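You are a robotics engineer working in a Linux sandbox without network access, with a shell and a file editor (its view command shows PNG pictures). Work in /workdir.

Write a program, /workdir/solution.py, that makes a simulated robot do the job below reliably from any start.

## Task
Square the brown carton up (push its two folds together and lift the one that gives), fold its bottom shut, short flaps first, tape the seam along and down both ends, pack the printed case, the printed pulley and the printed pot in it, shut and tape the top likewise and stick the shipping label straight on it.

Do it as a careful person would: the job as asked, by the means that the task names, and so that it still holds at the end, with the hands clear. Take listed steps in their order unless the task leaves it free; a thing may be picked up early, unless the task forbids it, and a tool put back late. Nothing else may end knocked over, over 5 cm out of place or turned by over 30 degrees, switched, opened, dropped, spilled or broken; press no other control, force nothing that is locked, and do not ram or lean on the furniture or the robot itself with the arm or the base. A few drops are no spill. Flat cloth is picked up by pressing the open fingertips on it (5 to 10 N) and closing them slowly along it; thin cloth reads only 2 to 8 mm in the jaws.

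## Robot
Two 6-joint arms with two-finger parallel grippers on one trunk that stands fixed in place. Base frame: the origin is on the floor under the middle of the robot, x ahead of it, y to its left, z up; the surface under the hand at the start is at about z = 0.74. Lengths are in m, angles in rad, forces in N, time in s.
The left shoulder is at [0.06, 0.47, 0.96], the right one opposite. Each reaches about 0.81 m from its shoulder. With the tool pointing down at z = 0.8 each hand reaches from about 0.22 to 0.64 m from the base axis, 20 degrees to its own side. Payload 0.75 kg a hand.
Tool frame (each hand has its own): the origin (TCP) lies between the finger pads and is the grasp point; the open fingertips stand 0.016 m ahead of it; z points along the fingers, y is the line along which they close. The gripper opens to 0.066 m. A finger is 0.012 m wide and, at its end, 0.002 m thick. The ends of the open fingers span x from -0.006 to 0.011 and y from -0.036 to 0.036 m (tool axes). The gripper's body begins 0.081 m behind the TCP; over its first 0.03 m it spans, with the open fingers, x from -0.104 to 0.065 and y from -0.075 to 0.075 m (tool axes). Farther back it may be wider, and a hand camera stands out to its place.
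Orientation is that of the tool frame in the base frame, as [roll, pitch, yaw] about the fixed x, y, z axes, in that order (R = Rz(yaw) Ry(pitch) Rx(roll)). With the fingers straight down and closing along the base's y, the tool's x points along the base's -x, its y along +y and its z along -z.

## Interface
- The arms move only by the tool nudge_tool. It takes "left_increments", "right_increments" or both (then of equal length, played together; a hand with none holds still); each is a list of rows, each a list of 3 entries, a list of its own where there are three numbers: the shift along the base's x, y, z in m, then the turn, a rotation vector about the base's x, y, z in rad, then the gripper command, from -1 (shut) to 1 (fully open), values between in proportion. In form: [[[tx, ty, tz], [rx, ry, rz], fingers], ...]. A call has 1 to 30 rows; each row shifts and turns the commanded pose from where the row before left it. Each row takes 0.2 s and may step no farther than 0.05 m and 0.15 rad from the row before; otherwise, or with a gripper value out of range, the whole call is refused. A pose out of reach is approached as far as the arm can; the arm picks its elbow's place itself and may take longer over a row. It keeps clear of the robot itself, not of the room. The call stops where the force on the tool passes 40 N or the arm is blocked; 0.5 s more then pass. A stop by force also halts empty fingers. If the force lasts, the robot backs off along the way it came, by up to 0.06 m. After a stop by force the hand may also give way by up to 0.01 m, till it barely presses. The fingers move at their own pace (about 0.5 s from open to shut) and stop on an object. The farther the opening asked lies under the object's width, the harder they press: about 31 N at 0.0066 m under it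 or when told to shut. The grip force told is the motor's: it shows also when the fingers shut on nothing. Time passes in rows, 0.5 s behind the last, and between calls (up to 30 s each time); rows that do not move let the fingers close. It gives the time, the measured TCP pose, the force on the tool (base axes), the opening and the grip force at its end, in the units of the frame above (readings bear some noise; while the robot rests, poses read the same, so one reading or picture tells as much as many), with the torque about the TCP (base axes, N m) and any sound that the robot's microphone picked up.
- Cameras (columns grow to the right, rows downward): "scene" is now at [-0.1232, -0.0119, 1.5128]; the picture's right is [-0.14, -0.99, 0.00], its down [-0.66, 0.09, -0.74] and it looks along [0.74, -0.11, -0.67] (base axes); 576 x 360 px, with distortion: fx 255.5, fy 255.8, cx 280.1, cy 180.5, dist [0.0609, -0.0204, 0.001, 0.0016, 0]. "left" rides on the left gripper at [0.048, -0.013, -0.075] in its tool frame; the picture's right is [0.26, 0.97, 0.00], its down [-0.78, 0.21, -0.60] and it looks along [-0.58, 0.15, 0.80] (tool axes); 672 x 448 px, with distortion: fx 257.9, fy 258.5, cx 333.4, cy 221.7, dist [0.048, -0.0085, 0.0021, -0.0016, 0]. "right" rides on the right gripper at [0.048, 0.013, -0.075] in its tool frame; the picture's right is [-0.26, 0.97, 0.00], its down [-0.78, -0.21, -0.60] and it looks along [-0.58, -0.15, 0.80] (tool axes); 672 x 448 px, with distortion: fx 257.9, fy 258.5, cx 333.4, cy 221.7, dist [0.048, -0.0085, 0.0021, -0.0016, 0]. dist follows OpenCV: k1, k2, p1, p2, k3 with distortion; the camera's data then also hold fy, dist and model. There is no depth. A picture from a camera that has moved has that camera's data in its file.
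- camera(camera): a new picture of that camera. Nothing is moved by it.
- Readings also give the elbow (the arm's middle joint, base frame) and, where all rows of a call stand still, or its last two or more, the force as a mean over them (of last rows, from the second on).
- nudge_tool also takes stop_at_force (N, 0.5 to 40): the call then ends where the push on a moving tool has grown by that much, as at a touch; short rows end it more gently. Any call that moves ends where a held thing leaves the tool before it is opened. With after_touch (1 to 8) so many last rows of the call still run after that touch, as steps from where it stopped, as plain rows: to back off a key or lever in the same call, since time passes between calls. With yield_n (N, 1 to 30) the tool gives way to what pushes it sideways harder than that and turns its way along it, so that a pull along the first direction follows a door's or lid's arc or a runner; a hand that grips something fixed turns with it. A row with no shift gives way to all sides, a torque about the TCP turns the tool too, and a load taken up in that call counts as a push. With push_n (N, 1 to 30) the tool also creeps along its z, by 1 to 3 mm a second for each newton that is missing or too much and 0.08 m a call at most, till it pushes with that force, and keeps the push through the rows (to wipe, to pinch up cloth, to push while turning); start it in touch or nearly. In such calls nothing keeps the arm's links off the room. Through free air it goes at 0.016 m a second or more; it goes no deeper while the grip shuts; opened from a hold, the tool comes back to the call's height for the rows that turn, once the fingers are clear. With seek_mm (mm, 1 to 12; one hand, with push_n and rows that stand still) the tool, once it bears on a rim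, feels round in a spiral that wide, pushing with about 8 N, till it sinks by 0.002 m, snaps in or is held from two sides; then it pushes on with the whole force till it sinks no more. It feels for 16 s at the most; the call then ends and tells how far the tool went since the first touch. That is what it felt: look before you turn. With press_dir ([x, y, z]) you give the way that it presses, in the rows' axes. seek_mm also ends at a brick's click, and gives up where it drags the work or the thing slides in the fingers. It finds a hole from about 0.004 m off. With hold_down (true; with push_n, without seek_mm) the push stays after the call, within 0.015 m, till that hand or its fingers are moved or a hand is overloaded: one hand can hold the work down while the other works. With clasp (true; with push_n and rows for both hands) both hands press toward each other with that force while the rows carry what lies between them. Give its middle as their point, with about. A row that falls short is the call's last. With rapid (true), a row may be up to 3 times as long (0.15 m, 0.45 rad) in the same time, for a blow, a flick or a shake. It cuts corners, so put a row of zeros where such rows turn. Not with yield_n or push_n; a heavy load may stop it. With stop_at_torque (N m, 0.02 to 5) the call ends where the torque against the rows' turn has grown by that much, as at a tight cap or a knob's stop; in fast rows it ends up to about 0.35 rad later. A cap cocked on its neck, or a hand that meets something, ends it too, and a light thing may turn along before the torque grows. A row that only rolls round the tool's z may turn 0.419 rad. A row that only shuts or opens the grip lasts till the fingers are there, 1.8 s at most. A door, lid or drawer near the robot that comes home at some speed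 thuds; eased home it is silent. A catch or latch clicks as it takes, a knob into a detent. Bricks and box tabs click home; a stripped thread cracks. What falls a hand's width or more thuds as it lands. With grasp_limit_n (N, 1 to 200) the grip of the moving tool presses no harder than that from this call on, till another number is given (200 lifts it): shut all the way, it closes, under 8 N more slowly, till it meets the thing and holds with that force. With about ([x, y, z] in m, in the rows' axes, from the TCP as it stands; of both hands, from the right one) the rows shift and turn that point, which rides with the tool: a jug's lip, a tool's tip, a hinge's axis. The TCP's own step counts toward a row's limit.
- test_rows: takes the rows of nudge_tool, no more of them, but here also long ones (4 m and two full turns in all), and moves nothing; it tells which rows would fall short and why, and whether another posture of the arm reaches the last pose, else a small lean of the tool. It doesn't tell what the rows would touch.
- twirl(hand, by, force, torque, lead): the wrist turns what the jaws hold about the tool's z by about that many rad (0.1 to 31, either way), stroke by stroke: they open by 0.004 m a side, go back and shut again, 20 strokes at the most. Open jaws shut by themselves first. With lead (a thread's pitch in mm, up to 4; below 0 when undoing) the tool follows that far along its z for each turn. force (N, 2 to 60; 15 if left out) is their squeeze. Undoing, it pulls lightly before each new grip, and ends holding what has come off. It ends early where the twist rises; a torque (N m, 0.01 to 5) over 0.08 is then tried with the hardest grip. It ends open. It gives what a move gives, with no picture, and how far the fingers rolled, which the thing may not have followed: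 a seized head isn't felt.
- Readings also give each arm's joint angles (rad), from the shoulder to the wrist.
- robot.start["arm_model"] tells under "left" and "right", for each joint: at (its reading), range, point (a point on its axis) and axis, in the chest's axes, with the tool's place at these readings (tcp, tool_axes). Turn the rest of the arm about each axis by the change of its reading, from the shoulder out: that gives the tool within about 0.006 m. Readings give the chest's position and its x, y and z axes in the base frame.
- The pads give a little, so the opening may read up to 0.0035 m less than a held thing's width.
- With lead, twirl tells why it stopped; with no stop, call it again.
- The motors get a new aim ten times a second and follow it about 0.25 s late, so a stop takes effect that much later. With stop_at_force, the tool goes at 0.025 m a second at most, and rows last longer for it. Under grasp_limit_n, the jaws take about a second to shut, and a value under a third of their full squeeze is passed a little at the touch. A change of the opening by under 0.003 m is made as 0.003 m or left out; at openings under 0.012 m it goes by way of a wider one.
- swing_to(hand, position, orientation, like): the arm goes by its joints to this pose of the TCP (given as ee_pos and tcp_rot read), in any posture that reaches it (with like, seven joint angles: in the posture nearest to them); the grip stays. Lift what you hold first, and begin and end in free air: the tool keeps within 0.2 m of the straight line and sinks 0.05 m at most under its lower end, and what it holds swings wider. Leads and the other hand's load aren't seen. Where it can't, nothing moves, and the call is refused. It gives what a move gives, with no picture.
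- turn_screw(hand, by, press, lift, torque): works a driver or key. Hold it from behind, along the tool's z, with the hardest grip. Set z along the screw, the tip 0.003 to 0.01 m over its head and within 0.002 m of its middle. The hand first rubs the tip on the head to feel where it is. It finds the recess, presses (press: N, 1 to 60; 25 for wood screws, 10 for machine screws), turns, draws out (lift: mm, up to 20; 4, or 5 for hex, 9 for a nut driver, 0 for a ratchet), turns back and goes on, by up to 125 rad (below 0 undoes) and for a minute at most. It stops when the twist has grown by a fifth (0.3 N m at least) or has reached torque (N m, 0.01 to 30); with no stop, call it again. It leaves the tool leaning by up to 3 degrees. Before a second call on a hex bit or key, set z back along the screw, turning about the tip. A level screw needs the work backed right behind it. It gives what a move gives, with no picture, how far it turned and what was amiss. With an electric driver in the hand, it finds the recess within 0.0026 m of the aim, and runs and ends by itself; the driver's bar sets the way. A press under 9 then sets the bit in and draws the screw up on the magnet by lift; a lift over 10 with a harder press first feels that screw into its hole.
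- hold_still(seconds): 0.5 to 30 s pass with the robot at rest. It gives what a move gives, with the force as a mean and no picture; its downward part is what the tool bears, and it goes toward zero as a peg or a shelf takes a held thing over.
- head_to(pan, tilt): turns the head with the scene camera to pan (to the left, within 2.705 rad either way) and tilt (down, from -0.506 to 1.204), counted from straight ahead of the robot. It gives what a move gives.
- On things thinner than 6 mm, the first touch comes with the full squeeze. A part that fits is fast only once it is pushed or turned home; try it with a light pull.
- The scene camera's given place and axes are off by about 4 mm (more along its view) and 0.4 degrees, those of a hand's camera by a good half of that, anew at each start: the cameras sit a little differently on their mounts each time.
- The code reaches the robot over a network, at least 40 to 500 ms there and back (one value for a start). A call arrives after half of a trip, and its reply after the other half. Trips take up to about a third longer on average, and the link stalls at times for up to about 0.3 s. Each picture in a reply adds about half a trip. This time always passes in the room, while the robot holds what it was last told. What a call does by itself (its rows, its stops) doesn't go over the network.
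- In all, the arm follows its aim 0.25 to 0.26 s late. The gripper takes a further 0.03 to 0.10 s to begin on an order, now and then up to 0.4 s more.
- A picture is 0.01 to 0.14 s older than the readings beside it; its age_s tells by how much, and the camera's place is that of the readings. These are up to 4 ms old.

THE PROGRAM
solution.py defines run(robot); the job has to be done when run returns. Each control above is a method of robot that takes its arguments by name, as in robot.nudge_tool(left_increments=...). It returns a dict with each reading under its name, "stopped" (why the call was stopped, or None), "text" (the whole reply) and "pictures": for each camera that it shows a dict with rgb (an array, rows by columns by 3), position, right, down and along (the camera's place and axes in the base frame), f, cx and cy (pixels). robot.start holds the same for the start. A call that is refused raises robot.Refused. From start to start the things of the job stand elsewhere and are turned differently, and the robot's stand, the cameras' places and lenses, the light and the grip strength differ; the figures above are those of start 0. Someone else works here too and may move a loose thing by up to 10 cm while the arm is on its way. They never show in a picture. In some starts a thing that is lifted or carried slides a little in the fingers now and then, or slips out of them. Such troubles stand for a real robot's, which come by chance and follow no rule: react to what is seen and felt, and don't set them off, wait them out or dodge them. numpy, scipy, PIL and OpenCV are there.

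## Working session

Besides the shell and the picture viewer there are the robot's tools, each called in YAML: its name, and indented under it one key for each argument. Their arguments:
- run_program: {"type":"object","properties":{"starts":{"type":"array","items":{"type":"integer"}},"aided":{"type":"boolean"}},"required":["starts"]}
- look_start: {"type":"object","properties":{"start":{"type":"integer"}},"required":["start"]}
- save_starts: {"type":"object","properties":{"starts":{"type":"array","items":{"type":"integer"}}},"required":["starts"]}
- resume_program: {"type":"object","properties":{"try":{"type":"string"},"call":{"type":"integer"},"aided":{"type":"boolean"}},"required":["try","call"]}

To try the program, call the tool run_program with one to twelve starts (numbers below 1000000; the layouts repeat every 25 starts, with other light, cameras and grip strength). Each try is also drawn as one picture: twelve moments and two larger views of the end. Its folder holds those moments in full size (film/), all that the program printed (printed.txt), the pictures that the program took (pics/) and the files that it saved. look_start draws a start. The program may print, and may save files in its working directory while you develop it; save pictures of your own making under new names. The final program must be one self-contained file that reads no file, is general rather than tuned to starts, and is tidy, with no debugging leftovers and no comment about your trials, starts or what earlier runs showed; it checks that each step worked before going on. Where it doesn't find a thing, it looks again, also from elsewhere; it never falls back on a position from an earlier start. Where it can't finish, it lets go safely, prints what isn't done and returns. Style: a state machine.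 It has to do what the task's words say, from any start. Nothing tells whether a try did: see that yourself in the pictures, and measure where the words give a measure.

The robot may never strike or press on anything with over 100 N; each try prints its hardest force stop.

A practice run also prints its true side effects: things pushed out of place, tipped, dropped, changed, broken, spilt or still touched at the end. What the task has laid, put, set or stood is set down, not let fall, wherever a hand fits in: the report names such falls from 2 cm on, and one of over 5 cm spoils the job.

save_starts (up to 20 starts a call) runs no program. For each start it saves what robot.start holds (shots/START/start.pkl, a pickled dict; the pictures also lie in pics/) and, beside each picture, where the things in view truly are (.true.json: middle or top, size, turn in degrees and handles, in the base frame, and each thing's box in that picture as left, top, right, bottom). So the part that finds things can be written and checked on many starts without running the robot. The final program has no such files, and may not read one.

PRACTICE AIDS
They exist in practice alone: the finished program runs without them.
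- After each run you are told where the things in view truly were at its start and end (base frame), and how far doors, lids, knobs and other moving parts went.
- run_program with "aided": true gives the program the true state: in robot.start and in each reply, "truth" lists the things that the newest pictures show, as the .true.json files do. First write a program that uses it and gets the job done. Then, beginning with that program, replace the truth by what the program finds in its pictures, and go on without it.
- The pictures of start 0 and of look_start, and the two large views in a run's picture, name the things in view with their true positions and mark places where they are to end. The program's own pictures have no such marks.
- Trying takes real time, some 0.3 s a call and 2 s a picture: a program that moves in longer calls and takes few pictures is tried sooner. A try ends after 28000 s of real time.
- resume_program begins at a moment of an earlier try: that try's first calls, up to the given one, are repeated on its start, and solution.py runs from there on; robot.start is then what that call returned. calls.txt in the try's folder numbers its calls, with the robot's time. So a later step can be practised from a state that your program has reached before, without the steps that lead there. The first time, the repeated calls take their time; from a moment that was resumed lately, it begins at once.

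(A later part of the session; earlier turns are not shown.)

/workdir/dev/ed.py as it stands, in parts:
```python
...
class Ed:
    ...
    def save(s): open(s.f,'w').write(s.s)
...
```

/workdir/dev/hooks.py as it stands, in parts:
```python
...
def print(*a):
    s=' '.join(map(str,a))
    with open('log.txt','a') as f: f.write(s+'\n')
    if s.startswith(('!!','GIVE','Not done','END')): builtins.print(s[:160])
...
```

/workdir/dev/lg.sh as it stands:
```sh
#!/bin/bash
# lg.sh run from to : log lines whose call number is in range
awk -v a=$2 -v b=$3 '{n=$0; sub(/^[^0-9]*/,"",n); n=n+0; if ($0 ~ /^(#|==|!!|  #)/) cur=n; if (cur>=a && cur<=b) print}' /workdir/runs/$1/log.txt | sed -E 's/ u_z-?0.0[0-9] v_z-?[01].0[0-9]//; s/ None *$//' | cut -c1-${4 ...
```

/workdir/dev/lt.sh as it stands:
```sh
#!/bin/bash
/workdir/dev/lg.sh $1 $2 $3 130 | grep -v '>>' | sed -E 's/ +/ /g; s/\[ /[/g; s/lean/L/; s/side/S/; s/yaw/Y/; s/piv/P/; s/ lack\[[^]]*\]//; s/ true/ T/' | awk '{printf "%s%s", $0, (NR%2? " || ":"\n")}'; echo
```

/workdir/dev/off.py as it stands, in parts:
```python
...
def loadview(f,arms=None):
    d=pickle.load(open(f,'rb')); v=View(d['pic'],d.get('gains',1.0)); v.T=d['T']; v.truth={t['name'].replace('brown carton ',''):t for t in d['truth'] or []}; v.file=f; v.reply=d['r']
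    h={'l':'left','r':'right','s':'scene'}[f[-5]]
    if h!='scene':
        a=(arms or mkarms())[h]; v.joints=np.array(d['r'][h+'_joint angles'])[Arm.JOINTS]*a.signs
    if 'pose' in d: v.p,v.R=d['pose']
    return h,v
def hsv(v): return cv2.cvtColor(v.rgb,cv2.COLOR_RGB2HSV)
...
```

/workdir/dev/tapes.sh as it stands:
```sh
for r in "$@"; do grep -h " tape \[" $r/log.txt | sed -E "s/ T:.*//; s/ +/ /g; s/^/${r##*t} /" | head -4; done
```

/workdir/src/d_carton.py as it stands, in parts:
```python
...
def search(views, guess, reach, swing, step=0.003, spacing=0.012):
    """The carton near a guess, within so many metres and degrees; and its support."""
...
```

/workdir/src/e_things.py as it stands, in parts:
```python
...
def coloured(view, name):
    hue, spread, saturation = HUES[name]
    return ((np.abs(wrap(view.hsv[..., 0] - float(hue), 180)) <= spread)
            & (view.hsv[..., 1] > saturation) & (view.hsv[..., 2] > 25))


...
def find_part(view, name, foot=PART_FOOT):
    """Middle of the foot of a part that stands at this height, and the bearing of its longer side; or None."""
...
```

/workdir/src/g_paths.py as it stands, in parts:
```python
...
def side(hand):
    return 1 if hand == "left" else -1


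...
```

run_program:
  starts: [65,57,37,38,39,41,42,43]
  aided: true

```text
start 65: the program ran to its end; ended at 324 s after 179 calls; force stops 0; side effects: none; picture: runs/133_start65/film.png
truly, at the start (base frame, m): brown carton middle [0.497, -0.026, 0.742], turned -89.0 degrees; printed case middle [0.69, 0.215, 0.763], turned 67.0 degrees; brown carton inside top [0.453, -0.026, 0.818], turned -89.0 degrees; printed pulley middle [0.607, 0.261, 0.764], turned 61.0 degrees; printed pot middle [0.524, 0.307, 0.769], turned 61.0 degrees; shipping label middle [0.704, -0.215, 0.815], turned -90.0 degrees; brown carton back bottom flap middle [0.41, -0.176, 0.751], turned to 0.0 degrees (shut 90.0, open 0.0); brown carton front bottom flap middle [0.408, -0.026, 0.742], turned to 0.0 degrees (shut 90.0, open 0.0); brown carton left bottom flap middle [0.412, 0.009, 0.748], turned to 0.0 degrees (shut 90.0, open 0.0); brown carton back wall middle [0.499, -0.175, 0.751], turned to 178.0 degrees (shut 90.0, open 0.0); brown carton left wall middle [0.497, 0.01, 0.748], turned to 2.0 degrees (shut 90.0, open 0.0); parts board middle [0.607, 0.261, 0.744], turned 61.0 degrees; brown carton back top flap middle [0.588, -0.174, 0.751], turned to 0.0 degrees (shut 90.0, open 0.0); brown carton left top flap middle [0.582, 0.01, 0.748], turned to 0.0 degrees (shut 90.0, open 0.0); brown carton front top flap middle [0.586, -0.025, 0.742], turned to 0.0 degrees (shut 90.0, open 0.0); red tape gun middle [0.545, -0.375, 0.769], turned 0.0 degrees
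truly, at the end (base frame, m): brown carton middle [0.335, -0.135, 0.866], turned -25.0 degrees; printed case middle [0.69, 0.215, 0.763], turned 67.0 degrees; brown carton inside top [0.367, -0.065, 0.911], turned -25.0 degrees; printed pulley middle [0.607, 0.261, 0.764], turned 61.0 degrees; printed pot middle [0.524, 0.307, 0.769], turned 61.0 degrees; shipping label middle [0.704, -0.215, 0.815], turned -90.0 degrees; brown carton left bottom flap middle [0.301, -0.036, 0.913], turned to 90.9 degrees (shut 90.0, open 0.0); brown carton left wall middle [0.267, -0.019, 0.866], turned to 88.7 degrees (shut 90.0, open 0.0); brown carton back bottom flap middle [0.402, 0.004, 0.955], turned to -1.2 degrees (shut 90.0, open 0.0); brown carton front bottom flap middle [0.335, -0.136, 0.955], turned to -1.2 degrees (shut 90.0, open 0.0); brown carton back wall middle [0.402, 0.004, 0.866], turned to 91.3 degrees (shut 90.0, open 0.0); brown carton left top flap middle [0.267, -0.019, 0.782], turned to -0.0 degrees (shut 90.0, open 0.0); brown carton right bottom flap middle [0.449, -0.102, 0.943], turned to 38.9 degrees (shut 90.0, open 0.0); brown carton back top flap middle [0.402, 0.004, 0.778], turned to -1.2 degrees (shut 90.0, open 0.0); brown carton front top flap middle [0.335, -0.134, 0.778], turned to 1.0 degrees (shut 90.0, open 0.0); brown carton right wall middle [0.47, -0.112, 0.866], turned to 88.7 degrees (shut 90.0, open 0.0)
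truly, parts that move: brown carton back bottom flap turns from 90 (shut) to 0 (open) degrees: 0 at the start, -8.1 to 0.3 on the way, -1.2 at the end; brown carton front bottom flap turns from 90 (shut) to 0 (open) degrees: 0 at the start, -3.4 to 0.4 on the way, -1.2 at the end; brown carton left bottom flap turns from 90 (shut) to 0 (open) degrees: 0 at the start, -1.3 to 164.9 on the way, 90.9 at the end; brown carton back wall turns from 90 (shut) to 0 (open) degrees: 178 at the start, 45 to 178 on the way, 91.3 at the end; brown carton left wall turns from 90 (shut) to 0 (open) degrees: 2 at the start, 2 to 135 on the way, 88.7 at the end; brown carton back top flap turns from 90 (shut) to 0 (open) degrees: 0 at the start, -1.3 to 3.6 on the way, -1.2 at the end; brown carton left top flap turns from 90 (shut) to 0 (open) degrees: 0 at the start, 0 to 0 on the way, -0 at the end; brown carton front top flap turns from 90 (shut) to 0 (open) degrees: 0 at the start, -2.3 to 2.2 on the way, 1 at the end
!! FAILED 107 fold_short the right arm falls short of its path
!! FAILED 122 place_open the flap is not in the fingers
!! FAILED 136 place_open the flap is not in the fingers
!! FAILED 150 place_open the flap is not in the fingers
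!! FAILED 165 place_open the flap is not in the fingers
!! FAILED 179 place_open the flap is not in the fingers
GIVE UP recover
END None

start 57: the program ran to its end; ended at 906 s after 555 calls; force stops 0; side effects: none; picture: runs/133_start57/film.png
truly, at the start (base frame, m): printed case middle [0.617, 0.389, 0.763], turned 178.0 degrees; brown carton inside top [0.419, -0.081, 0.818], turned -96.0 degrees; printed pulley middle [0.604, 0.295, 0.764], turned 172.0 degrees; printed pot middle [0.591, 0.201, 0.769], turned 172.0 degrees; shipping label middle [0.611, -0.298, 0.815], turned -94.0 degrees; brown carton front bottom flap middle [0.375, -0.076, 0.742], turned to 0.0 degrees (shut 90.0, open 0.0); brown carton left bottom flap middle [0.383, -0.042, 0.748], turned to 0.0 degrees (shut 90.0, open 0.0); brown carton back bottom flap middle [0.358, -0.225, 0.751], turned to 0.0 degrees (shut 90.0, open 0.0); brown carton left wall middle [0.467, -0.051, 0.748], turned to 2.0 degrees (shut 90.0, open 0.0); brown carton back wall middle [0.446, -0.235, 0.751], turned to 178.0 degrees (shut 90.0, open 0.0); brown carton left top flap middle [0.552, -0.061, 0.748], turned to 0.0 degrees (shut 90.0, open 0.0); brown carton front top flap middle [0.552, -0.096, 0.742], turned to 0.0 degrees (shut 90.0, open 0.0); brown carton back top flap middle [0.535, -0.245, 0.751], turned to 0.0 degrees (shut 90.0, open 0.0); label feeder middle [0.636, -0.299, 0.777], turned -94.0 degrees
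truly, at the end (base frame, m): brown carton middle [0.395, -0.131, 0.792], turned 149.0 degrees; shipping label middle [0.403, -0.083, 0.845], turned -122.0 degrees; red tape gun middle [0.506, -0.513, 0.769], turned 19.0 degrees
truly, parts that move: brown carton front bottom flap turns from 90 (shut) to 0 (open) degrees: 0 at the start, 0 to 90.5 on the way, 90.1 at the end; brown carton left bottom flap turns from 90 (shut) to 0 (open) degrees: 0 at the start, 0 to 172 on the way, 89.8 at the end; brown carton back bottom flap turns from 90 (shut) to 0 (open) degrees: 0 at the start, -8.7 to 90.4 on the way, 90.1 at the end; brown carton left wall turns from 90 (shut) to 0 (open) degrees: 2 at the start, 2 to 135 on the way, 87.5 at the end; brown carton back wall turns from 90 (shut) to 0 (open) degrees: 178 at the start, 45 to 178 on the way, 92.5 at the end; brown carton left top flap turns from 90 (shut) to 0 (open) degrees: 0 at the start, 0 to 172 on the way, 93.2 at the end; brown carton front top flap turns from 90 (shut) to 0 (open) degrees: 0 at the start, -1.5 to 90.4 on the way, 90 at the end; brown carton back top flap turns from 90 (shut) to 0 (open) degrees: 0 at the start, -0.2 to 90.4 on the way, 90.2 at the end
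END None

start 37: the program ran to its end; ended at 913 s after 572 calls; force stops 0; side effects: none; picture: runs/133_start37/film.png
truly, at the start (base frame, m): printed case middle [0.42, 0.242, 0.763], turned -52.0 degrees; brown carton inside top [0.43, -0.074, 0.818], turned -115.0 degrees; printed pulley middle [0.5, 0.291, 0.764], turned -58.0 degrees; printed pot middle [0.581, 0.341, 0.769], turned -58.0 degrees; shipping label middle [0.598, -0.322, 0.815], turned -92.0 degrees; brown carton back bottom flap middle [0.325, -0.19, 0.751], turned to 0.0 degrees (shut 90.0, open 0.0); brown carton front bottom flap middle [0.39, -0.055, 0.742], turned to 0.0 degrees (shut 90.0, open 0.0); brown carton left bottom flap middle [0.409, -0.025, 0.748], turned to 0.0 degrees (shut 90.0, open 0.0); brown carton back wall middle [0.406, -0.229, 0.751], turned to 178.0 degrees (shut 90.0, open 0.0); brown carton left wall middle [0.485, -0.062, 0.748], turned to 2.0 degrees (shut 90.0, open 0.0); brown carton back top flap middle [0.486, -0.267, 0.751], turned to 0.0 degrees (shut 90.0, open 0.0); brown carton front top flap middle [0.55, -0.132, 0.742], turned to 0.0 degrees (shut 90.0, open 0.0); brown carton left top flap middle [0.562, -0.098, 0.748], turned to 0.0 degrees (shut 90.0, open 0.0); label feeder middle [0.624, -0.323, 0.777], turned -92.0 degrees; parts board middle [0.5, 0.291, 0.744], turned -58.0 degrees
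truly, at the end (base frame, m): brown carton middle [0.385, -0.13, 0.792], turned 149.0 degrees; shipping label middle [0.394, -0.081, 0.845], turned -122.0 degrees; red tape gun middle [0.432, -0.515, 0.769], turned 0.0 degrees
truly, parts that move: brown carton back bottom flap turns from 90 (shut) to 0 (open) degrees: 0 at the start, -8.6 to 90.4 on the way, 90.1 at the end; brown carton front bottom flap turns from 90 (shut) to 0 (open) degrees: 0 at the start, -1.5 to 90.5 on the way, 90.1 at the end; brown carton left bottom flap turns from 90 (shut) to 0 (open) degrees: 0 at the start, 0 to 172 on the way, 89.8 at the end; brown carton back wall turns from 90 (shut) to 0 (open) degrees: 178 at the start, 45 to 178 on the way, 92.5 at the end; brown carton left wall turns from 90 (shut) to 0 (open) degrees: 2 at the start, 2 to 135 on the way, 87.5 at the end; brown carton back top flap turns from 90 (shut) to 0 (open) degrees: 0 at the start, -0.6 to 90.5 on the way, 90.3 at the end; brown carton front top flap turns from 90 (shut) to 0 (open) degrees: 0 at the start, -1.5 to 90.4 on the way, 90.1 at the end; brown carton left top flap turns from 90 (shut) to 0 (open) degrees: 0 at the start, 0 to 172 on the way, 94.1 at the end
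END None

start 38: the program ran to its end; ended at 1011 s after 526 calls; force stops 0; side effects: none; picture: runs/133_start38/film.png
truly, at the start (base frame, m): brown carton middle [0.439, -0.042, 0.742], turned -91.0 degrees; printed case middle [0.345, 0.264, 0.763], turned -98.0 degrees; brown carton inside top [0.394, -0.041, 0.818], turned -91.0 degrees; printed pulley middle [0.437, 0.24, 0.764], turned -104.0 degrees; printed pot middle [0.529, 0.216, 0.769], turned -105.0 degrees; shipping label middle [0.614, -0.248, 0.815], turned -102.0 degrees; brown carton back bottom flap middle [0.347, -0.19, 0.751], turned to 0.0 degrees (shut 90.0, open 0.0); brown carton back wall middle [0.436, -0.191, 0.751], turned to 178.0 degrees (shut 90.0, open 0.0); brown carton front bottom flap middle [0.35, -0.04, 0.742], turned to 0.0 degrees (shut 90.0, open 0.0); brown carton left bottom flap middle [0.355, -0.005, 0.748], turned to 0.0 degrees (shut 90.0, open 0.0); brown carton left wall middle [0.44, -0.007, 0.748], turned to 2.0 degrees (shut 90.0, open 0.0); parts board middle [0.437, 0.24, 0.744], turned -105.0 degrees; brown carton back top flap middle [0.524, -0.193, 0.751], turned to 0.0 degrees (shut 90.0, open 0.0); brown carton front top flap middle [0.528, -0.044, 0.742], turned to 0.0 degrees (shut 90.0, open 0.0); brown carton left top flap middle [0.525, -0.008, 0.748], turned to 0.0 degrees (shut 90.0, open 0.0); label feeder middle [0.64, -0.253, 0.777], turned -102.0 degrees
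truly, at the end (base frame, m): brown carton middle [0.383, -0.149, 0.792], turned 148.0 degrees; shipping label middle [0.394, -0.097, 0.845], turned -122.0 degrees; red tape gun middle [0.427, -0.466, 0.769], turned -11.0 degrees
truly, parts that move: brown carton back bottom flap turns from 90 (shut) to 0 (open) degrees: 0 at the start, -6.8 to 90.8 on the way, 90.1 at the end; brown carton back wall turns from 90 (shut) to 0 (open) degrees: 178 at the start, 45 to 178 on the way, 91.7 at the end; brown carton front bottom flap turns from 90 (shut) to 0 (open) degrees: 0 at the start, -1.5 to 90.8 on the way, 90.2 at the end; brown carton left bottom flap turns from 90 (shut) to 0 (open) degrees: 0 at the start, 0 to 172 on the way, 89.9 at the end; brown carton left wall turns from 90 (shut) to 0 (open) degrees: 2 at the start, 2 to 135 on the way, 88.3 at the end; brown carton back top flap turns from 90 (shut) to 0 (open) degrees: 0 at the start, -1.2 to 90.7 on the way, 90.4 at the end; brown carton front top flap turns from 90 (shut) to 0 (open) degrees: 0 at the start, -1.5 to 90.7 on the way, 90.6 at the end; brown carton left top flap turns from 90 (shut) to 0 (open) degrees: 0 at the start, 0 to 172 on the way, 96.4 at the end
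END None

start 39: the program ran to its end; ended at 942 s after 523 calls; force stops 0; side effects: printed case was let fall 2 cm into its place; picture: runs/133_start39/film.png
truly, at the start (base frame, m): brown carton middle [0.499, 0.013, 0.742], turned -101.0 degrees; printed case middle [0.545, 0.396, 0.763], turned 150.0 degrees; brown carton inside top [0.455, 0.022, 0.818], turned -101.0 degrees; printed pulley middle [0.489, 0.32, 0.764], turned 144.0 degrees; printed pot middle [0.433, 0.243, 0.769], turned 144.0 degrees; shipping label middle [0.654, -0.265, 0.815], turned -90.0 degrees; brown carton back bottom flap middle [0.383, -0.117, 0.751], turned to 0.0 degrees (shut 90.0, open 0.0); brown carton left bottom flap middle [0.422, 0.064, 0.748], turned to 0.0 degrees (shut 90.0, open 0.0); brown carton front bottom flap middle [0.412, 0.03, 0.742], turned to 0.0 degrees (shut 90.0, open 0.0); brown carton back wall middle [0.47, -0.134, 0.751], turned to 178.0 degrees (shut 90.0, open 0.0); brown carton left wall middle [0.506, 0.048, 0.748], turned to 2.0 degrees (shut 90.0, open 0.0); parts board middle [0.489, 0.32, 0.744], turned 144.0 degrees; brown carton back top flap middle [0.557, -0.151, 0.751], turned to 0.0 degrees (shut 90.0, open 0.0); brown carton left top flap middle [0.589, 0.032, 0.748], turned to 0.0 degrees (shut 90.0, open 0.0)
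truly, at the end (base frame, m): brown carton middle [0.372, -0.152, 0.792], turned 149.0 degrees; shipping label middle [0.383, -0.099, 0.845], turned -122.0 degrees; red tape gun middle [0.499, -0.433, 0.769], turned -7.0 degrees
truly, parts that move: brown carton back bottom flap turns from 90 (shut) to 0 (open) degrees: 0 at the start, -6.3 to 91.3 on the way, 90.2 at the end; brown carton left bottom flap turns from 90 (shut) to 0 (open) degrees: 0 at the start, 0 to 172 on the way, 90.1 at the end; brown carton front bottom flap turns from 90 (shut) to 0 (open) degrees: 0 at the start, -1.4 to 91.4 on the way, 90 at the end; brown carton back wall turns from 90 (shut) to 0 (open) degrees: 178 at the start, 45 to 178 on the way, 90.6 at the end; brown carton left wall turns from 90 (shut) to 0 (open) degrees: 2 at the start, 2 to 135 on the way, 89.4 at the end; brown carton back top flap turns from 90 (shut) to 0 (open) degrees: 0 at the start, -1.4 to 90.9 on the way, 90.6 at the end; brown carton left top flap turns from 90 (shut) to 0 (open) degrees: 0 at the start, 0 to 172 on the way, 98.5 at the end; brown carton front top flap turns from 90 (shut) to 0 (open) degrees: 0 at the start, -1.4 to 91 on the way, 90.8 at the end
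END None

start 41: the program ran to its end; ended at 987 s after 532 calls; force stops 0; side effects: none; picture: runs/133_start41/film.png
truly, at the start (base frame, m): brown carton middle [0.377, -0.08, 0.742], turned -107.0 degrees; printed case middle [0.445, 0.197, 0.763], turned 55.0 degrees; brown carton inside top [0.334, -0.066, 0.818], turned -107.0 degrees; printed pulley middle [0.373, 0.259, 0.764], turned 49.0 degrees; printed pot middle [0.302, 0.321, 0.769], turned 49.0 degrees; shipping label middle [0.559, -0.331, 0.815], turned -90.0 degrees; parts board middle [0.373, 0.259, 0.744], turned 49.0 degrees; brown carton left bottom flap middle [0.306, -0.021, 0.748], turned to 0.0 degrees (shut 90.0, open 0.0); brown carton front bottom flap middle [0.292, -0.053, 0.742], turned to 0.0 degrees (shut 90.0, open 0.0); brown carton back bottom flap middle [0.247, -0.196, 0.751], turned to 0.0 degrees (shut 90.0, open 0.0); brown carton left wall middle [0.387, -0.046, 0.748], turned to 2.0 degrees (shut 90.0, open 0.0); brown carton back wall middle [0.332, -0.223, 0.751], turned to 178.0 degrees (shut 90.0, open 0.0); brown carton left top flap middle [0.468, -0.072, 0.748], turned to 0.0 degrees (shut 90.0, open 0.0); brown carton front top flap middle [0.462, -0.106, 0.742], turned to 0.0 degrees (shut 90.0, open 0.0); brown carton back top flap middle [0.417, -0.249, 0.751], turned to 0.0 degrees (shut 90.0, open 0.0)
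truly, at the end (base frame, m): brown carton middle [0.344, -0.105, 0.792], turned 150.0 degrees; shipping label middle [0.344, -0.055, 0.845], turned -121.0 degrees; red tape gun middle [0.442, -0.521, 0.769], turned 13.0 degrees
truly, parts that move: brown carton left bottom flap turns from 90 (shut) to 0 (open) degrees: 0 at the start, 0 to 172 on the way, 91.2 at the end; brown carton front bottom flap turns from 90 (shut) to 0 (open) degrees: 0 at the start, -1.5 to 91.1 on the way, 90.3 at the end; brown carton back bottom flap turns from 90 (shut) to 0 (open) degrees: 0 at the start, -7.3 to 90.8 on the way, 90.1 at the end; brown carton left wall turns from 90 (shut) to 0 (open) degrees: 2 at the start, 2 to 135 on the way, 88 at the end; brown carton back wall turns from 90 (shut) to 0 (open) degrees: 178 at the start, 45 to 178 on the way, 92 at the end; brown carton left top flap turns from 90 (shut) to 0 (open) degrees: 0 at the start, 0 to 172 on the way, 93.8 at the end; brown carton front top flap turns from 90 (shut) to 0 (open) degrees: 0 at the start, -1.4 to 90.6 on the way, 90.4 at the end; brown carton back top flap turns from 90 (shut) to 0 (open) degrees: 0 at the start, -0.9 to 90.6 on the way, 90.3 at the end
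END None

start 42: the program ran to its end; ended at 1028 s after 692 calls; force stops 0; side effects: none; picture: runs/133_start42/film.png
truly, at the start (base frame, m): brown carton middle [0.487, 0.028, 0.742], turned -90.0 degrees; printed case middle [0.452, 0.44, 0.763], turned -142.0 degrees; brown carton inside top [0.442, 0.028, 0.818], turned -90.0 degrees; printed pulley middle [0.503, 0.36, 0.764], turned -148.0 degrees; printed pot middle [0.554, 0.28, 0.769], turned -148.0 degrees; shipping label middle [0.658, -0.211, 0.815], turned -103.0 degrees; brown carton back bottom flap middle [0.398, -0.122, 0.751], turned to 0.0 degrees (shut 90.0, open 0.0); brown carton front bottom flap middle [0.398, 0.028, 0.742], turned to 0.0 degrees (shut 90.0, open 0.0); brown carton left bottom flap middle [0.402, 0.063, 0.748], turned to 0.0 degrees (shut 90.0, open 0.0); brown carton back wall middle [0.487, -0.122, 0.751], turned to 178.0 degrees (shut 90.0, open 0.0); brown carton left wall middle [0.487, 0.063, 0.748], turned to 2.0 degrees (shut 90.0, open 0.0); brown carton back top flap middle [0.576, -0.122, 0.751], turned to 0.0 degrees (shut 90.0, open 0.0); parts board middle [0.503, 0.36, 0.744], turned -148.0 degrees; brown carton front top flap middle [0.576, 0.028, 0.742], turned to 0.0 degrees (shut 90.0, open 0.0); brown carton left top flap middle [0.572, 0.063, 0.748], turned to 0.0 degrees (shut 90.0, open 0.0); label feeder middle [0.683, -0.217, 0.777], turned -103.0 degrees
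truly, at the end (base frame, m): brown carton middle [0.37, -0.047, 0.792], turned 155.0 degrees; shipping label middle [0.37, 0.002, 0.845], turned -117.0 degrees
truly, parts that move: brown carton back bottom flap turns from 90 (shut) to 0 (open) degrees: 0 at the start, -7.1 to 90.6 on the way, 90.1 at the end; brown carton front bottom flap turns from 90 (shut) to 0 (open) degrees: 0 at the start, -1.4 to 90.7 on the way, 90 at the end; brown carton left bottom flap turns from 90 (shut) to 0 (open) degrees: 0 at the start, -0.6 to 172 on the way, 89.8 at the end; brown carton back wall turns from 90 (shut) to 0 (open) degrees: 178 at the start, 45 to 178 on the way, 92.5 at the end; brown carton left wall turns from 90 (shut) to 0 (open) degrees: 2 at the start, 2 to 135 on the way, 87.5 at the end; brown carton back top flap turns from 90 (shut) to 0 (open) degrees: 0 at the start, 0 to 90.4 on the way, 90.3 at the end; brown carton front top flap turns from 90 (shut) to 0 (open) degrees: 0 at the start, -1.8 to 90.5 on the way, 90.4 at the end; brown carton left top flap turns from 90 (shut) to 0 (open) degrees: 0 at the start, 0 to 172 on the way, 94.1 at the end
!! FAILED 199 tape_first_half the tape gun's roller is not where it should be
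END None

start 43: the program ran to its end; ended at 706 s after 386 calls; force stops 0; side effects: none; picture: runs/133_start43/film.png
truly, at the start (base frame, m): brown carton middle [0.473, 0.035, 0.742], turned -98.0 degrees; printed case middle [0.451, 0.347, 0.763], turned -51.0 degrees; brown carton inside top [0.429, 0.041, 0.818], turned -98.0 degrees; printed pulley middle [0.53, 0.399, 0.764], turned -57.0 degrees; printed pot middle [0.61, 0.45, 0.769], turned -57.0 degrees; shipping label middle [0.616, -0.19, 0.815], turned -104.0 degrees; brown carton left bottom flap middle [0.394, 0.081, 0.748], turned to 0.0 degrees (shut 90.0, open 0.0); brown carton back bottom flap middle [0.363, -0.101, 0.751], turned to 0.0 degrees (shut 90.0, open 0.0); brown carton left wall middle [0.478, 0.069, 0.748], turned to 2.0 degrees (shut 90.0, open 0.0); brown carton front bottom flap middle [0.385, 0.047, 0.742], turned to 0.0 degrees (shut 90.0, open 0.0); parts board middle [0.53, 0.399, 0.744], turned -57.0 degrees; brown carton back wall middle [0.451, -0.114, 0.751], turned to 178.0 degrees (shut 90.0, open 0.0); brown carton left top flap middle [0.562, 0.057, 0.748], turned to 0.0 degrees (shut 90.0, open 0.0); brown carton front top flap middle [0.561, 0.022, 0.742], turned to 0.0 degrees (shut 90.0, open 0.0); brown carton back top flap middle [0.539, -0.126, 0.751], turned to 0.0 degrees (shut 90.0, open 0.0)
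truly, at the end (base frame, m): brown carton middle [0.357, -0.014, 0.792], turned 157.0 degrees; printed case middle [0.451, 0.347, 0.763], turned -51.0 degrees; brown carton inside top [0.386, 0.057, 0.748], turned 157.0 degrees; printed pulley middle [0.53, 0.399, 0.764], turned -57.0 degrees; printed pot middle [0.61, 0.45, 0.769], turned -57.0 degrees; shipping label middle [0.616, -0.19, 0.815], turned -104.0 degrees; parts board middle [0.53, 0.399, 0.744], turned -57.0 degrees; brown carton back wall middle [0.41, 0.13, 0.792], turned to 92.6 degrees (shut 90.0, open 0.0); brown carton back top flap middle [0.41, 0.13, 0.881], turned to 1.3 degrees (shut 90.0, open 0.0); brown carton back bottom flap middle [0.395, 0.095, 0.742], turned to 90.2 degrees (shut 90.0, open 0.0); brown carton right wall middle [0.28, 0.101, 0.792], turned to 87.4 degrees (shut 90.0, open 0.0); brown carton right top flap middle [0.28, 0.101, 0.877], turned to -0.0 degrees (shut 90.0, open 0.0); brown carton left bottom flap middle [0.451, 0.028, 0.75], turned to 96.2 degrees (shut 90.0, open 0.0); brown carton left wall middle [0.487, 0.015, 0.792], turned to 87.4 degrees (shut 90.0, open 0.0); brown carton left top flap middle [0.487, 0.015, 0.877], turned to -0.0 degrees (shut 90.0, open 0.0); brown carton front bottom flap middle [0.371, 0.021, 0.742], turned to 90.3 degrees (shut 90.0, open 0.0)
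truly, parts that move: brown carton left bottom flap turns from 90 (shut) to 0 (open) degrees: 0 at the start, 0 to 172 on the way, 96.2 at the end; brown carton back bottom flap turns from 90 (shut) to 0 (open) degrees: 0 at the start, -7.3 to 90.5 on the way, 90.2 at the end; brown carton left wall turns from 90 (shut) to 0 (open) degrees: 2 at the start, 2 to 135 on the way, 87.4 at the end; brown carton front bottom flap turns from 90 (shut) to 0 (open) degrees: 0 at the start, 0 to 90.6 on the way, 90.3 at the end; brown carton back wall turns from 90 (shut) to 0 (open) degrees: 178 at the start, 45 to 178 on the way, 92.6 at the end; brown carton left top flap turns from 90 (shut) to 0 (open) degrees: 0 at the start, 0 to 0 on the way, -0 at the end; brown carton front top flap turns from 90 (shut) to 0 (open) degrees: 0 at the start, 0 to 4 on the way, 0.1 at the end; brown carton back top flap turns from 90 (shut) to 0 (open) degrees: 0 at the start, -0.8 to 3.2 on the way, 1.3 at the end
!! FAILED 275 pick_part the case is not under the hand
!! FAILED 296 pick_part the case is not under the hand
!! FAILED 318 pick_part the case is not under the hand
!! FAILED 338 pick_part the case is not under the hand
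!! FAILED 361 pick_part the case is not under the hand
!! FAILED 386 pick_part the case is not under the hand
GIVE UP recover
END None
```

```bash
cd /workdir; for r in 57 37 38 39 41 42 43; do dev/tapes.sh runs/133_start$r; done; sed -n '/^== #[0-9]* t=[0-9]* stand_up/,/^== #124 /p' runs/133_start65/log.txt | cut -c1-180 | head -40; sed -n '/seek_part/,$p' runs/133_start43/log.txt | head -24 | cut -c1-180; dev/lt.sh 133_start42 160 202
```

```text
57 #253 tape [13 12 12 13 13 14] 0.164 0 [16 14 14 13 12 12] 
57 #515 tape [18 14 10 10 10 10] 0.168 22 [12 10 10 9 8 10] 
37 #254 tape [14 14 14 14 13 14] 0.155 16 [14 12 12 12 11 10] 
37 #535 tape [11 12 11 11 8 4] 0.154 19 [10 10 10 9 8 8] 
38 #229 tape [13 13 14 13 14 15] 0.162 18 [16 13 12 13 13 11] 
38 #493 tape [13 12 11 11 11 12] 0.163 21 [13 11 11 10 9 9] 
39 #220 tape [15 15 14 15 15 15] 0.166 18 [20 13 12 14 16 16] 
39 #487 tape [14 14 12 10 9 8] 0.171 14 [16 14 13 13 14 14] 
41 #231 tape [11 11 11 12 12 13] 0.171 21 [19 15 14 14 15 14] 
41 #495 tape [14 11 9 9 9 12] 0.173 18 [11 10 10 10 10 10] 
42 #220 tape [12 13 13 9 -4 -5] -0.0819 19 [-14 -13 -13 -14 -13 -14] 
42 #360 tape [15 14 10 12] 0.172 0 [16 15 14 14] 
42 #641 tape [12 10 9 8 7 9] 0.175 0 [16 16 16 15 15 16] 
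43 #232 tape [11 11 11 12 12 12] 0.17 21 [18 17 15 14 10 2] 
== #66 t=121 stand_up
#66 goal C[410 -80]y-25s82  T:[ 484 -151  818] y-92 s81 u_z-0.00 v_z-0.00
#72 check 0.993  T:[ 484 -150  818] y-92 s81 u_z-0.00 v_z-0.00
#74 0.0035 l:lag[ 2 -3  9] F[-2  3  7]  T:[ 484 -151  818] y-92 s80 u_z-0.00 v_z0.00 B0/-0/0/-8
#75 lift l:lag[  0   0 -11] F[-1  0 -8]  T:[ 481 -148  861] y-92 s80 u_z-0.01 v_z-0.29
#76 lift l:lag[ 0  0 -1] F[-6 16 -2]  T:[ 465 -130  914] y-74 s80 u_z-0.00 v_z-0.57
#77 lift l:lag[ 0  1 -1] F[-9 18 -6]  T:[ 440 -107  913] y-52 s80 u_z-0.01 v_z-0.86
#78 lift l:lag[ 0  0 -8] F[  8 -14  -1]  T:[411 -79 883] y-25 s80 u_z-0.01 v_z-1.00
#79 lift l:lag[ 2 -1 14] F[-2 -2 14]  T:[412 -80 866] y-25 s79 u_z-0.00 v_z-1.00
#86 see C[412 -75]y-26s80 0.564  T:[411 -76 867] y-29 s90 u_z0.00 v_z-1.00
== #86 t=158 place_open
#86 goal C[410 -80]y-26s80 -0.102  T:[411 -76 867] y-29 s90 u_z0.00 v_z-1.00
#89 check 0.967  T:[412 -80 866] y-25 s79 u_z-0.00 v_z-1.00
#97 see C[405 -73]y-24s78 0.589  T:[405 -73 867] y-28 s90 u_z0.00 v_z-1.00
== #97 t=179 fold_short
#102 check 0.854  T:[406 -78 867] y-23 s78 u_z0.00 v_z-1.00
#103 2 l:lag[-7 -1  7] F[-11  20  -3] r:lag[ 6 -4 13] F[-11 -10  -2]  T:[398 -78 867] y-23 s90 u_z0.00 v_z-1.00 B26/16/0/-1
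#104 4 l:lag[-6 -8 22] F[  4 -19  13] r:lag[ 7  0 21] F[22 12 12]  T:[393 -73 867] y-22 s94 u_z0.00 v_z-1.00 B70/49/-1/-4
#105 6 l:lag[ -4 -16  45] F[  2 -20  20] r:lag[ 3 14 43] F[18 15 19]  T:[394 -70 866] y-22 s94 u_z0.00 v_z-1.00 B75/69/-3/-6
#106 0.0046 0.0000 l:lag[-3 -8 32] F[  1 -10  16] r:lag[ 7  5 40] F[ 4  3 12]  T:[408 -73 867] y-26 s92 u_z0.00 v_z-1.00 B165/39/-1/-1
  #107>> right hand out of reach, approached as far as the arm can: row 1 (row 1: the arm can't take that pose from this posture; short by 0.0 m and 0.052 rad)
!! FAILED 107 fold_short the right arm falls short of its path
== #107 t=198 recover
== #115 t=216 take_stock
#116 feeder [ 707 -216  815] 1.42 None 
#117 see C[367 -60]y-26s86 0.541  T:[368 -66 867] y-25 s90 u_z0.00 v_z-1.00 B?/39/-1/?
== #117 t=216 place_open
#117 goal C[410 -60]y-30s86 0.0404  T:[368 -66 867] y-25 s90 u_z0.00 v_z-1.00 B?/39/-1/?
#120 check 0.974  T:[368 -65 866] y-25 s89 u_z-0.00 v_z-1.00 B91/39/-1/-1
!! FAILED 122 place_open the flap is not in the fingers
== #122 t=228 recover
== #129 t=240 take_stock
#130 feeder [ 707 -216  815] 1.4 None 
#131 see C[365 -60]y-26s88 0.554  T:[368 -66 867] y-25 s90 u_z0.00 v_z-1.00 B?/39/-1/?
== #131 t=240 place_open
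#131 goal C[410 -60]y-30s88 0.0244  T:[368 -66 867] y-25 s90 u_z0.00 v_z-1.00 B?/39/-1/?
#134 check 0.978  T:[368 -65 866] y-25 s89 u_z-0.00 v_z-1.00 B91/39/-1/-1
!! FAILED 136 place_open the flap is not in the fingers
== #136 t=252 recover
== #143 t=264 take_stock
== #263 t=496 seek_part
== #264 t=496 pick_part
#264 pick (array([-0.631,  0.776,  0.   ]), 25) 1 None 
#268 case [ -2 -15   0] 139 (array([-0.631,  0.776,  0.   ]), 25) [0.451, 0.347, 0.763] -51 None 
#272 case [-3  7  0] 127 (array([-0.758,  0.653,  0.   ]), 25) [0.451, 0.347, 0.763] -51 None 
#275 case None None (array([-0.601,  0.799,  0.   ]), 25) [0.451, 0.347, 0.763] -51 None 
!! FAILED 275 pick_part the case is not under the hand
== #275 t=514 recover
== #282 t=530 take_stock
#283 feeder [ 626 -180  815] 1.51 None 
#284 see C[385  59]y-21s87 0.541 
== #284 t=530 place_open
#284 goal C[385  59]y-21s87 1 
== #284 t=530 seek_part
== #285 t=530 pick_part
#285 pick (array([-0.639,  0.769,  0.   ]), 25) 1 None 
#289 case [ -2 -14   0] 139 (array([-0.639,  0.769,  0.   ]), 25) [0.451, 0.347, 0.763] -51 None 
#293 case [-1  6  0] 127 (array([-0.751,  0.661,  0.   ]), 25) [0.451, 0.347, 0.763] -51 None 
#296 case None None (array([-0.607,  0.794,  0.   ]), 25) [0.451, 0.347, 0.763] -51 None 
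!! FAILED 296 pick_part the case is not under the hand
== #296 t=551 recover
== #303 t=567 take_stock
#304 feeder [ 626 -180  815] 1.51 None 
#305 see C[384  59]y-21s88 0.545 
#160 [-127 -36] at[-127 0 -36] st0 T[-134 -2 -38] L-1 S1 Y2 P57 M0.22 w21.8 || #161 [-124 -36] at[-124 1 -36] st0 T[-132 -1 -38] L-1 S1 Y2 P57 M0.25 w21.8
#162 [-121 -36] at[-122 0 -36] st0 T[-127 0 -39] L-2 S1 Y-0 P57 M0.24 w21.8 || #163 [-118 -36] at[-121 0 -35] st0 T[-129 -5 -39] L-1 S1 Y4 P57 M0.10 w21.8
#164 [-115 -36] at[-120 -2 -37] st0 T[-129 -5 -41] L0 S1 Y3 P57 M-0.12 w21.8 || #165 [-112 -36] at[-117 -2 -36] st0 T[-128 -3 -40] L1 S1 Y1 P57 M-0.27 w21.8
#166 [-109 -36] at[-113 -2 -36] st0 T[-129 -2 -41] L3 S1 Y0 P57 M-0.34 w21.8 || #167 [-106 -36] at[-110 -1 -36] st0 T[-129 -1 -42] L4 S1 Y1 P57 M-0.43 w22.2
#168 [-103 -36] at[-106 0 -36] st0 T[-130 -1 -41] L6 S1 Y1 P57 M-0.46 w22.6 || #169 [-114 -43] at[-106 3 -38] st0 T[-129 3 -43] L4 S0 Y0 P57 M-0.19 w22.6
#170 [-114 -30] at[-106 1 -27] st0 T[-128 3 -33] L4 S-0 Y-1 P57 M-0.28 w22.6 || #171 [-114 -20] at[-110 0 -19] st0 T[-128 3 -25] L2 S-0 Y-2 P57 M-0.20 w22.2
#172 [-114 -10] at[-111 0 -10] st0 T[-127 3 -16] L2 S-0 Y-2 P57 M-0.18 w22.2 || #173 [-114 0] at[-112 0 1] st0 T[-127 3 -5] L1 S0 Y-4 P57 M-0.18 w21.8
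#174 [-114 10] at[-113 0 10] st0 T[-123 1 5] L-0 S0 Y-0 P57 M-0.14 w21.8 || #175 [-114 20] at[-114 -1 22] st0 T[-123 1 16] L-1 S0 Y-2 P57 M0.05 w21.8
#176 [-104 20] at[-104 1 14] st0 T[-115 -2 9] L2 S1 Y3 P57 M0.25 w21.8 || #177 [-102 12] at[-111 -12 -6] st0 T[-128 -10 -11] L8 S3 Y-1 P57 rip M-0.34 w21.8
#178 sight [0 -13 0] 4.32 0.738 || #179 [-92 12] at[-100 -6 -13] st7 T[-130 -4 -19] L12 S3 Y-6 P57 rip M-0.63 w22.6
#180 [-82 12] at[-91 -4 -22] st7 T[-128 -3 -26] L14 S4 Y-6 P56 rip M-0.82 w23.3 || #181 sight [0 -9 0] 9.19 0.517
#182 [-72 12] at[-85 -3 -26] st7 T[-127 -5 -28] L17 S6 Y-1 P55 M-1.17 w24.1 || #183 [-62 12] at[-79 -2 -28] st7 T[-129 -9 -28] L19 S8 Y1 P54 M-1.71 w25.5
#184 [-52 12] at[-72 -1 -27] st7 T[-126 -8 -28] L20 S8 Y1 P54 M-1.77 w28.1 || #185 sight [0 -8 0] 6.49 0.325
#186 [-42 12] at[-63 -1 -22] st6 T[-128 -8 -20] L23 S9 Y1 P53 M-1.89 w31.1 || #187 [-77 12] at[-74 2 -23] st6 T[-129 -8 -24] L19 S10 Y5 P53 M-1.13 w26.3
#188 [-67 12] at[-75 -2 -26] st6 T[-129 -8 -28] L19 S9 Y2 P53 M-1.26 w26.3 || #189 [-57 12] at[-74 -2 -26] st6 T[-129 -11 -27] L20 S10 Y2 P53 M-1.61 w26.6
#190 [-47 12] at[-66 -2 -27] st6 T[-129 -9 -26] L22 S10 Y3 P53 M-1.74 w29.6 || #191 [-37 12] at[-58 0 -28] st6 T[-131 -10 -24] L25 S11 Y3 P52 M-1.86 w32.9
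#192 [-77 12] at[-72 3 -26] st6 T[-130 -10 -27] L19 S11 Y6 P52 M-1.13 w26.6 || #193 [-67 12] at[-74 -1 -30] st6 T[-131 -13 -32] L20 S11 Y4 P52 M-1.11 w26.6
#194 [-57 12] at[-72 -1 -31] st6 T[-129 -12 -31] L21 S11 Y4 P53 M-1.56 w27.0 || #195 [-47 12] at[-66 -1 -31] st6 T[-131 -12 -30] L23 S11 Y2 P52 M-1.77 w29.2
#196 [-37 12] at[-59 -1 -31] st6 T[-132 -12 -28] L25 S12 Y3 P51 M-1.84 w32.2 || #197 [-27 12] at[-49 -3 -32] st6 T[-132 -14 -25] L28 S12 Y0 P51 M-1.90 w36.3
#198 [-17 12] at[-40 1 -28] st6 T[-133 -16 -16] L31 S15 Y4 P49 M-1.96 w38.9 || #199 sight [0 -14 0] 11.4 0.104
!! FAILED 199 tape_first_half the tape gun's roller is not where it should be || == #199 t=308 recover
== #200 t=309 put_gun || 
```

```bash
cd /workdir; python3 - <<'E'
import re,glob
import numpy as np
rows=[]
for f in sorted(glob.glob('runs/1[1-3][0-9]_start*/log.txt')):
    if not re.match(r'runs/(117|122|130|132|133)_',f): continue
    L=open(f).read().split('\n'); cur=None
    for l in L:
        if l.startswith('=='):
            if cur:
                w=[c for c in cur if c[1]==-36]; lid=[c for c in cur if c[1]==12]; up=[c for c in cur if c[1]==20]
                rip=w[-1]
                rows.append(f"{f.split('/')[1][:3]}_{f.split('start')[1][:2]} a{rip[0]} w{rip[2]}{'' if rip[6] else '!'} M{rip[7]:.1f} e0:{w[2][4]-w[2][2]} lid:{lid[0][4]},z{lid[0][3]}")
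            cur=[] if l.endswith('tape_first_half') else None
        elif cur is not None:
            m=re.search(r'#\d+ \[\s*(-?\d+)\s+(-?\d+)\] at\[\s*(-?\d+)\s+(-?\d+)\s+(-?\d+)\].* true\[\s*(-?\d+)\s+(-?\d+)\s+(-?\d+)\] lean(-?\d+) side(-?\d+) yaw(-?\d+) piv(\d+) (.*)M([-\d.]+) w',l)
            if m:
                a,h,ax,ay,az,x,y,z,le,s,ya,p,hd,M=m.groups()
                cur.append((int(a),int(h),int(ax),int(az),int(x),int(z),'rip' in hd,float(M)))
for i in range(0,len(rows),3): print(' | '.join(r.ljust(44) for r in rows[i:i+3]))
E
python3 - <<'E'
from PIL import Image
im=Image.new('RGB',(1344,448))
for i,n in enumerate((272,275)): im.paste(Image.open(f'/workdir/runs/133_start43/{n}_l.png'),(672*i,0))
im.save('/tmp/m.png')
E
```

```text
117_17 a-115 w-124 M-0.6 e0:1 lid:-103,z14   | 117_17 a-112 w-121 M-0.6 e0:-4 lid:-106,z13  | 117_17 a-112 w-118 M-0.6 e0:-3 lid:-105,z14 
117_18 a-106 w-107 M-0.4 e0:-1 lid:-99,z17   | 117_18 a-106 w-108 M-0.5 e0:-1 lid:-101,z16  | 117_18 a-115 w-121 M-0.5 e0:-1 lid:-103,z13 
117_19 a-112 w-119 M-0.5 e0:-2 lid:-104,z15  | 117_19 a-112 w-120 M-0.6 e0:-4 lid:-104,z16  | 117_19 a-115 w-123 M-0.5 e0:0 lid:-99,z16   
117_20 a-115 w-122 M-0.6 e0:-2 lid:-101,z14  | 117_20 a-115 w-123 M-0.5 e0:-2 lid:-104,z13  | 117_20 a-112 w-119 M-0.6 e0:-5 lid:-103,z14 
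117_21 a-109 w-113 M-0.7 e0:-4 lid:-106,z13  | 117_21 a-112 w-118 M-0.6 e0:-4 lid:-101,z13  | 117_21 a-109 w-117 M-0.8 e0:-5 lid:-110,z12 
117_22 a-109 w-116 M-0.5 e0:-6 lid:-107,z12  | 117_22 a-115 w-123 M-0.5 e0:-3 lid:-106,z10  | 122_19 a-112 w-120 M-0.6 e0:-3 lid:-97,z16  
122_19 a-112 w-118 M-0.5 e0:-3 lid:-104,z12  | 122_20 a-112 w-118 M-0.6 e0:-4 lid:-103,z13  | 122_20 a-115 w-122 M-0.5 e0:-2 lid:-102,z11 
122_21 a-109 w-116 M-0.7 e0:-2 lid:-104,z15  | 122_21 a-112 w-120 M-0.6 e0:-4 lid:-104,z16  | 122_23 a-109 w-117 M-0.7 e0:-7 lid:-103,z15 
122_23 a-115 w-121 M-0.6 e0:3 lid:-100,z14   | 122_23 a-121 w-128 M-0.6 e0:6 lid:-98,z13    | 122_24 a-121 w-129 M-0.6 e0:7 lid:-97,z17   
122_24 a-118 w-126 M-0.6 e0:5 lid:-98,z11    | 130_25 a-106 w-112 M-0.6 e0:-12 lid:-113,z13 | 130_25 a-109 w-114 M-0.7 e0:-6 lid:-107,z11 
130_27 a-109 w-116 M-0.6 e0:-5 lid:-109,z14  | 130_27 a-112 w-119 M-0.4 e0:-2 lid:-107,z11  | 130_28 a-103 w-107 M-0.6 e0:2 lid:-100,z13  
130_28 a-103 w-105 M-0.5 e0:-1 lid:-104,z13  | 130_28 a-118 w-122 M-0.4 e0:2 lid:-100,z8    | 130_28 a-106 w-107 M-0.5 e0:0 lid:-94,z15   
130_28 a-106 w-108 M-0.5 e0:3 lid:-95,z10    | 130_29 a-115 w-124 M-0.5 e0:0 lid:-104,z12   | 130_29 a-115 w-122 M-0.5 e0:1 lid:-102,z12  
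130_29 a-118 w-126 M-0.4 e0:1 lid:-100,z11   | 130_30 a-106 w-113 M-0.5 e0:-7 lid:-105,z16  | 130_30 a-112 w-116 M-0.6 e0:3 lid:-99,z16   
130_31 a-115 w-122 M-0.5 e0:-2 lid:-98,z12   | 130_31 a-118 w-125 M-0.5 e0:3 lid:-100,z11   | 132_32 a-112 w-117 M-0.7 e0:1 lid:-99,z16   
132_32 a-118 w-127 M-0.7 e0:3 lid:-95,z15    | 132_32 a-115 w-121 M-0.6 e0:2 lid:-100,z15   | 132_33 a-109 w-114 M-0.6 e0:0 lid:-105,z13  
132_33 a-121 w-129 M-0.5 e0:6 lid:-96,z11    | 132_34 a-109 w-117 M-0.6 e0:-6 lid:-108,z14  | 132_34 a-118 w-125 M-0.5 e0:4 lid:-99,z11   
132_35 a-106 w-108 M-0.5 e0:-2 lid:-105,z12  | 132_35 a-115 w-120 M-0.5 e0:1 lid:-100,z8    | 132_36 a-106 w-113 M-0.7 e0:-9 lid:-110,z15 
132_36 a-115 w-122 M-0.5 e0:-2 lid:-106,z13  | 132_40 a-106 w-112 M-0.5 e0:-8 lid:-109,z15  | 133_37 a-109 w-117 M-0.6 e0:-6 lid:-106,z17 
133_37 a-115 w-124 M-0.5 e0:-1 lid:-101,z13  | 133_38 a-109 w-114 M-0.6 e0:-4 lid:-105,z16  | 133_38 a-112 w-119 M-0.6 e0:0 lid:-106,z13  
133_39 a-112 w-120 M-0.6 e0:-2 lid:-105,z19  | 133_39 a-115 w-124 M-0.6 e0:2 lid:-100,z18   | 133_41 a-112 w-121 M-0.8 e0:0 lid:-102,z15  
133_41 a-109 w-116 M-0.7 e0:-6 lid:-106,z13  | 133_42 a-103 w-106! M-0.5 e0:-7 lid:-128,z-6 | 133_42 a-103 w-105 M-0.5 e0:-5 lid:-104,z16 
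133_42 a-106 w-109 M-0.5 e0:-4 lid:-104,z15  | 133_43 a-109 w-116 M-0.5 e0:-7 lid:-107,z17  | 133_57 a-112 w-119 M-0.6 e0:-3 lid:-104,z13 
133_57 a-118 w-127 M-0.6 e0:3 lid:-97,z11   
```

View /tmp/m.png

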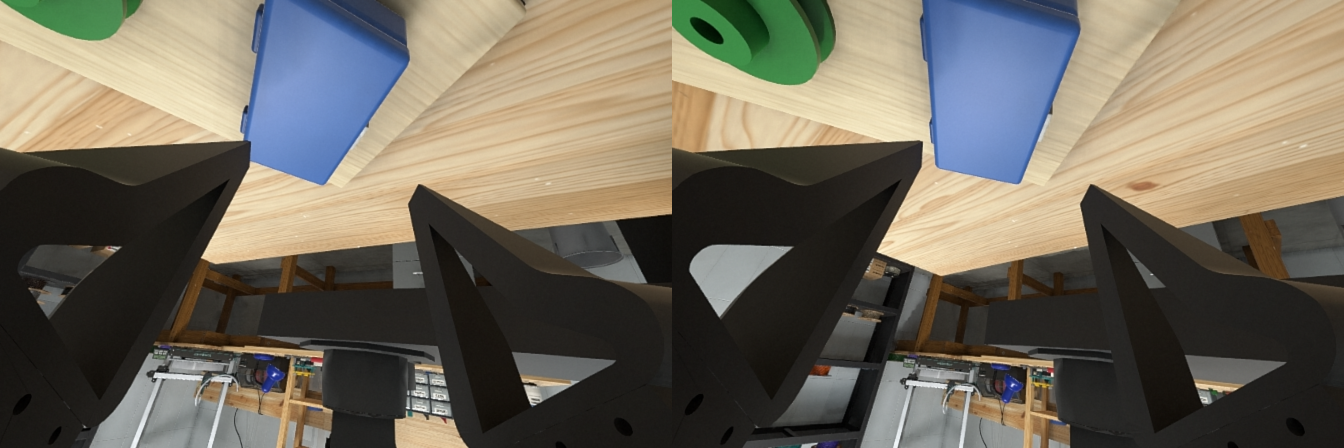

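```bash
cd /workdir; sed -n 1,37p src/e_things.py; cat > /tmp/t.py <<'E'
exec(open('/workdir/dev/off.py').read())
ims=[]
for n in (268,272,275):
    h,v=loadview(f'/workdir/runs/133_start43/{n}_l.pkl'); m=coloured(v,'case'); H=hsv(v)
    print(n,find_part(v,'case'),[H[y,x].tolist() for y,x in ((60,320),(100,320),(30,330),(150,300))])
    im=v.rgb.copy(); im[m>0]=(255,0,0); ims.append(im[:240,150:520])
from PIL import Image
Image.fromarray(np.hstack(ims)).save('/tmp/m.png')
E
OMP_NUM_THREADS=1 python3 /tmp/t.py
```

```text
# ---------------------------------------------------------------- the other things

HUES = {"gun": (0, 7, 125), "pulley": (68, 20, 80), "case": (107, 10, 110), "pot": (131, 12, 90)}
PART_SIZES = {"case": (0.081, 0.053, 0.028), "pulley": (0.052, 0.052, 0.03), "pot": (0.054, 0.054, 0.04)}
PART_GIRTH = {"case": (0.001, 0.027), "pulley": (0.001, 0.019), "pot": (0.012, 0.036)}    # heights of full width
PART_FOOT = TABLE + 0.009
LABEL_SIZE, FEEDER_TOP = (0.114, 0.076), TABLE + 0.075
# The tape gun's axes: x toward its nose, z along its roll.
HUB, HANDLE, ROLLER = vec(0.035, 0.008, 0), vec(-0.094, -0.016, 0), vec(0.141, -0.05, 0)


def coloured(view, name):
    hue, spread, saturation = HUES[name]
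    return ((np.abs(wrap(view.hsv[..., 0] - float(hue), 180)) <= spread)
            & (view.hsv[..., 1] > saturation) & (view.hsv[..., 2] > 25))


def patches(view, mask, height, least, most):
    """Patches of a mask over the table whose area (m2) is within bounds, the largest first.

    Each comes as its pixels, laid on the level plane at this height.
    """
    count, labels, stats, _ = cv2.connectedComponentsWithStats(mask.astype(np.uint8))
    found = []
    for k in np.flatnonzero(stats[:, 4] > 15)[1:]:
        pixels = np.argwhere(labels == k)[:, ::-1]
        points = view.on_plane(pixels, height * Z)
        middle = points.mean(0)
        depth = (middle - view.p) @ view.R[:, 2]
        area = len(pixels) * depth ** 3 / view.focal.prod() / norm(middle - view.p)
        if 0.15 < middle[0] < 0.8 and abs(middle[1]) < 0.68 and least < area < most:
            found.append((area, points))
    return [points for _, points in sorted(found, key=lambda f: -f[0])]


268 (array([0.44, 0.34, 0.75]), 2.43034331514817) [[111, 101, 210], [110, 98, 211], [110, 106, 202], [20, 55, 236]]
272 (array([0.44, 0.34, 0.75]), 2.2158733366660908) [[110, 102, 218], [110, 109, 222], [110, 119, 200], [109, 121, 215]]
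275 None [[110, 99, 214], [111, 94, 225], [110, 113, 197], [110, 104, 225]]
```

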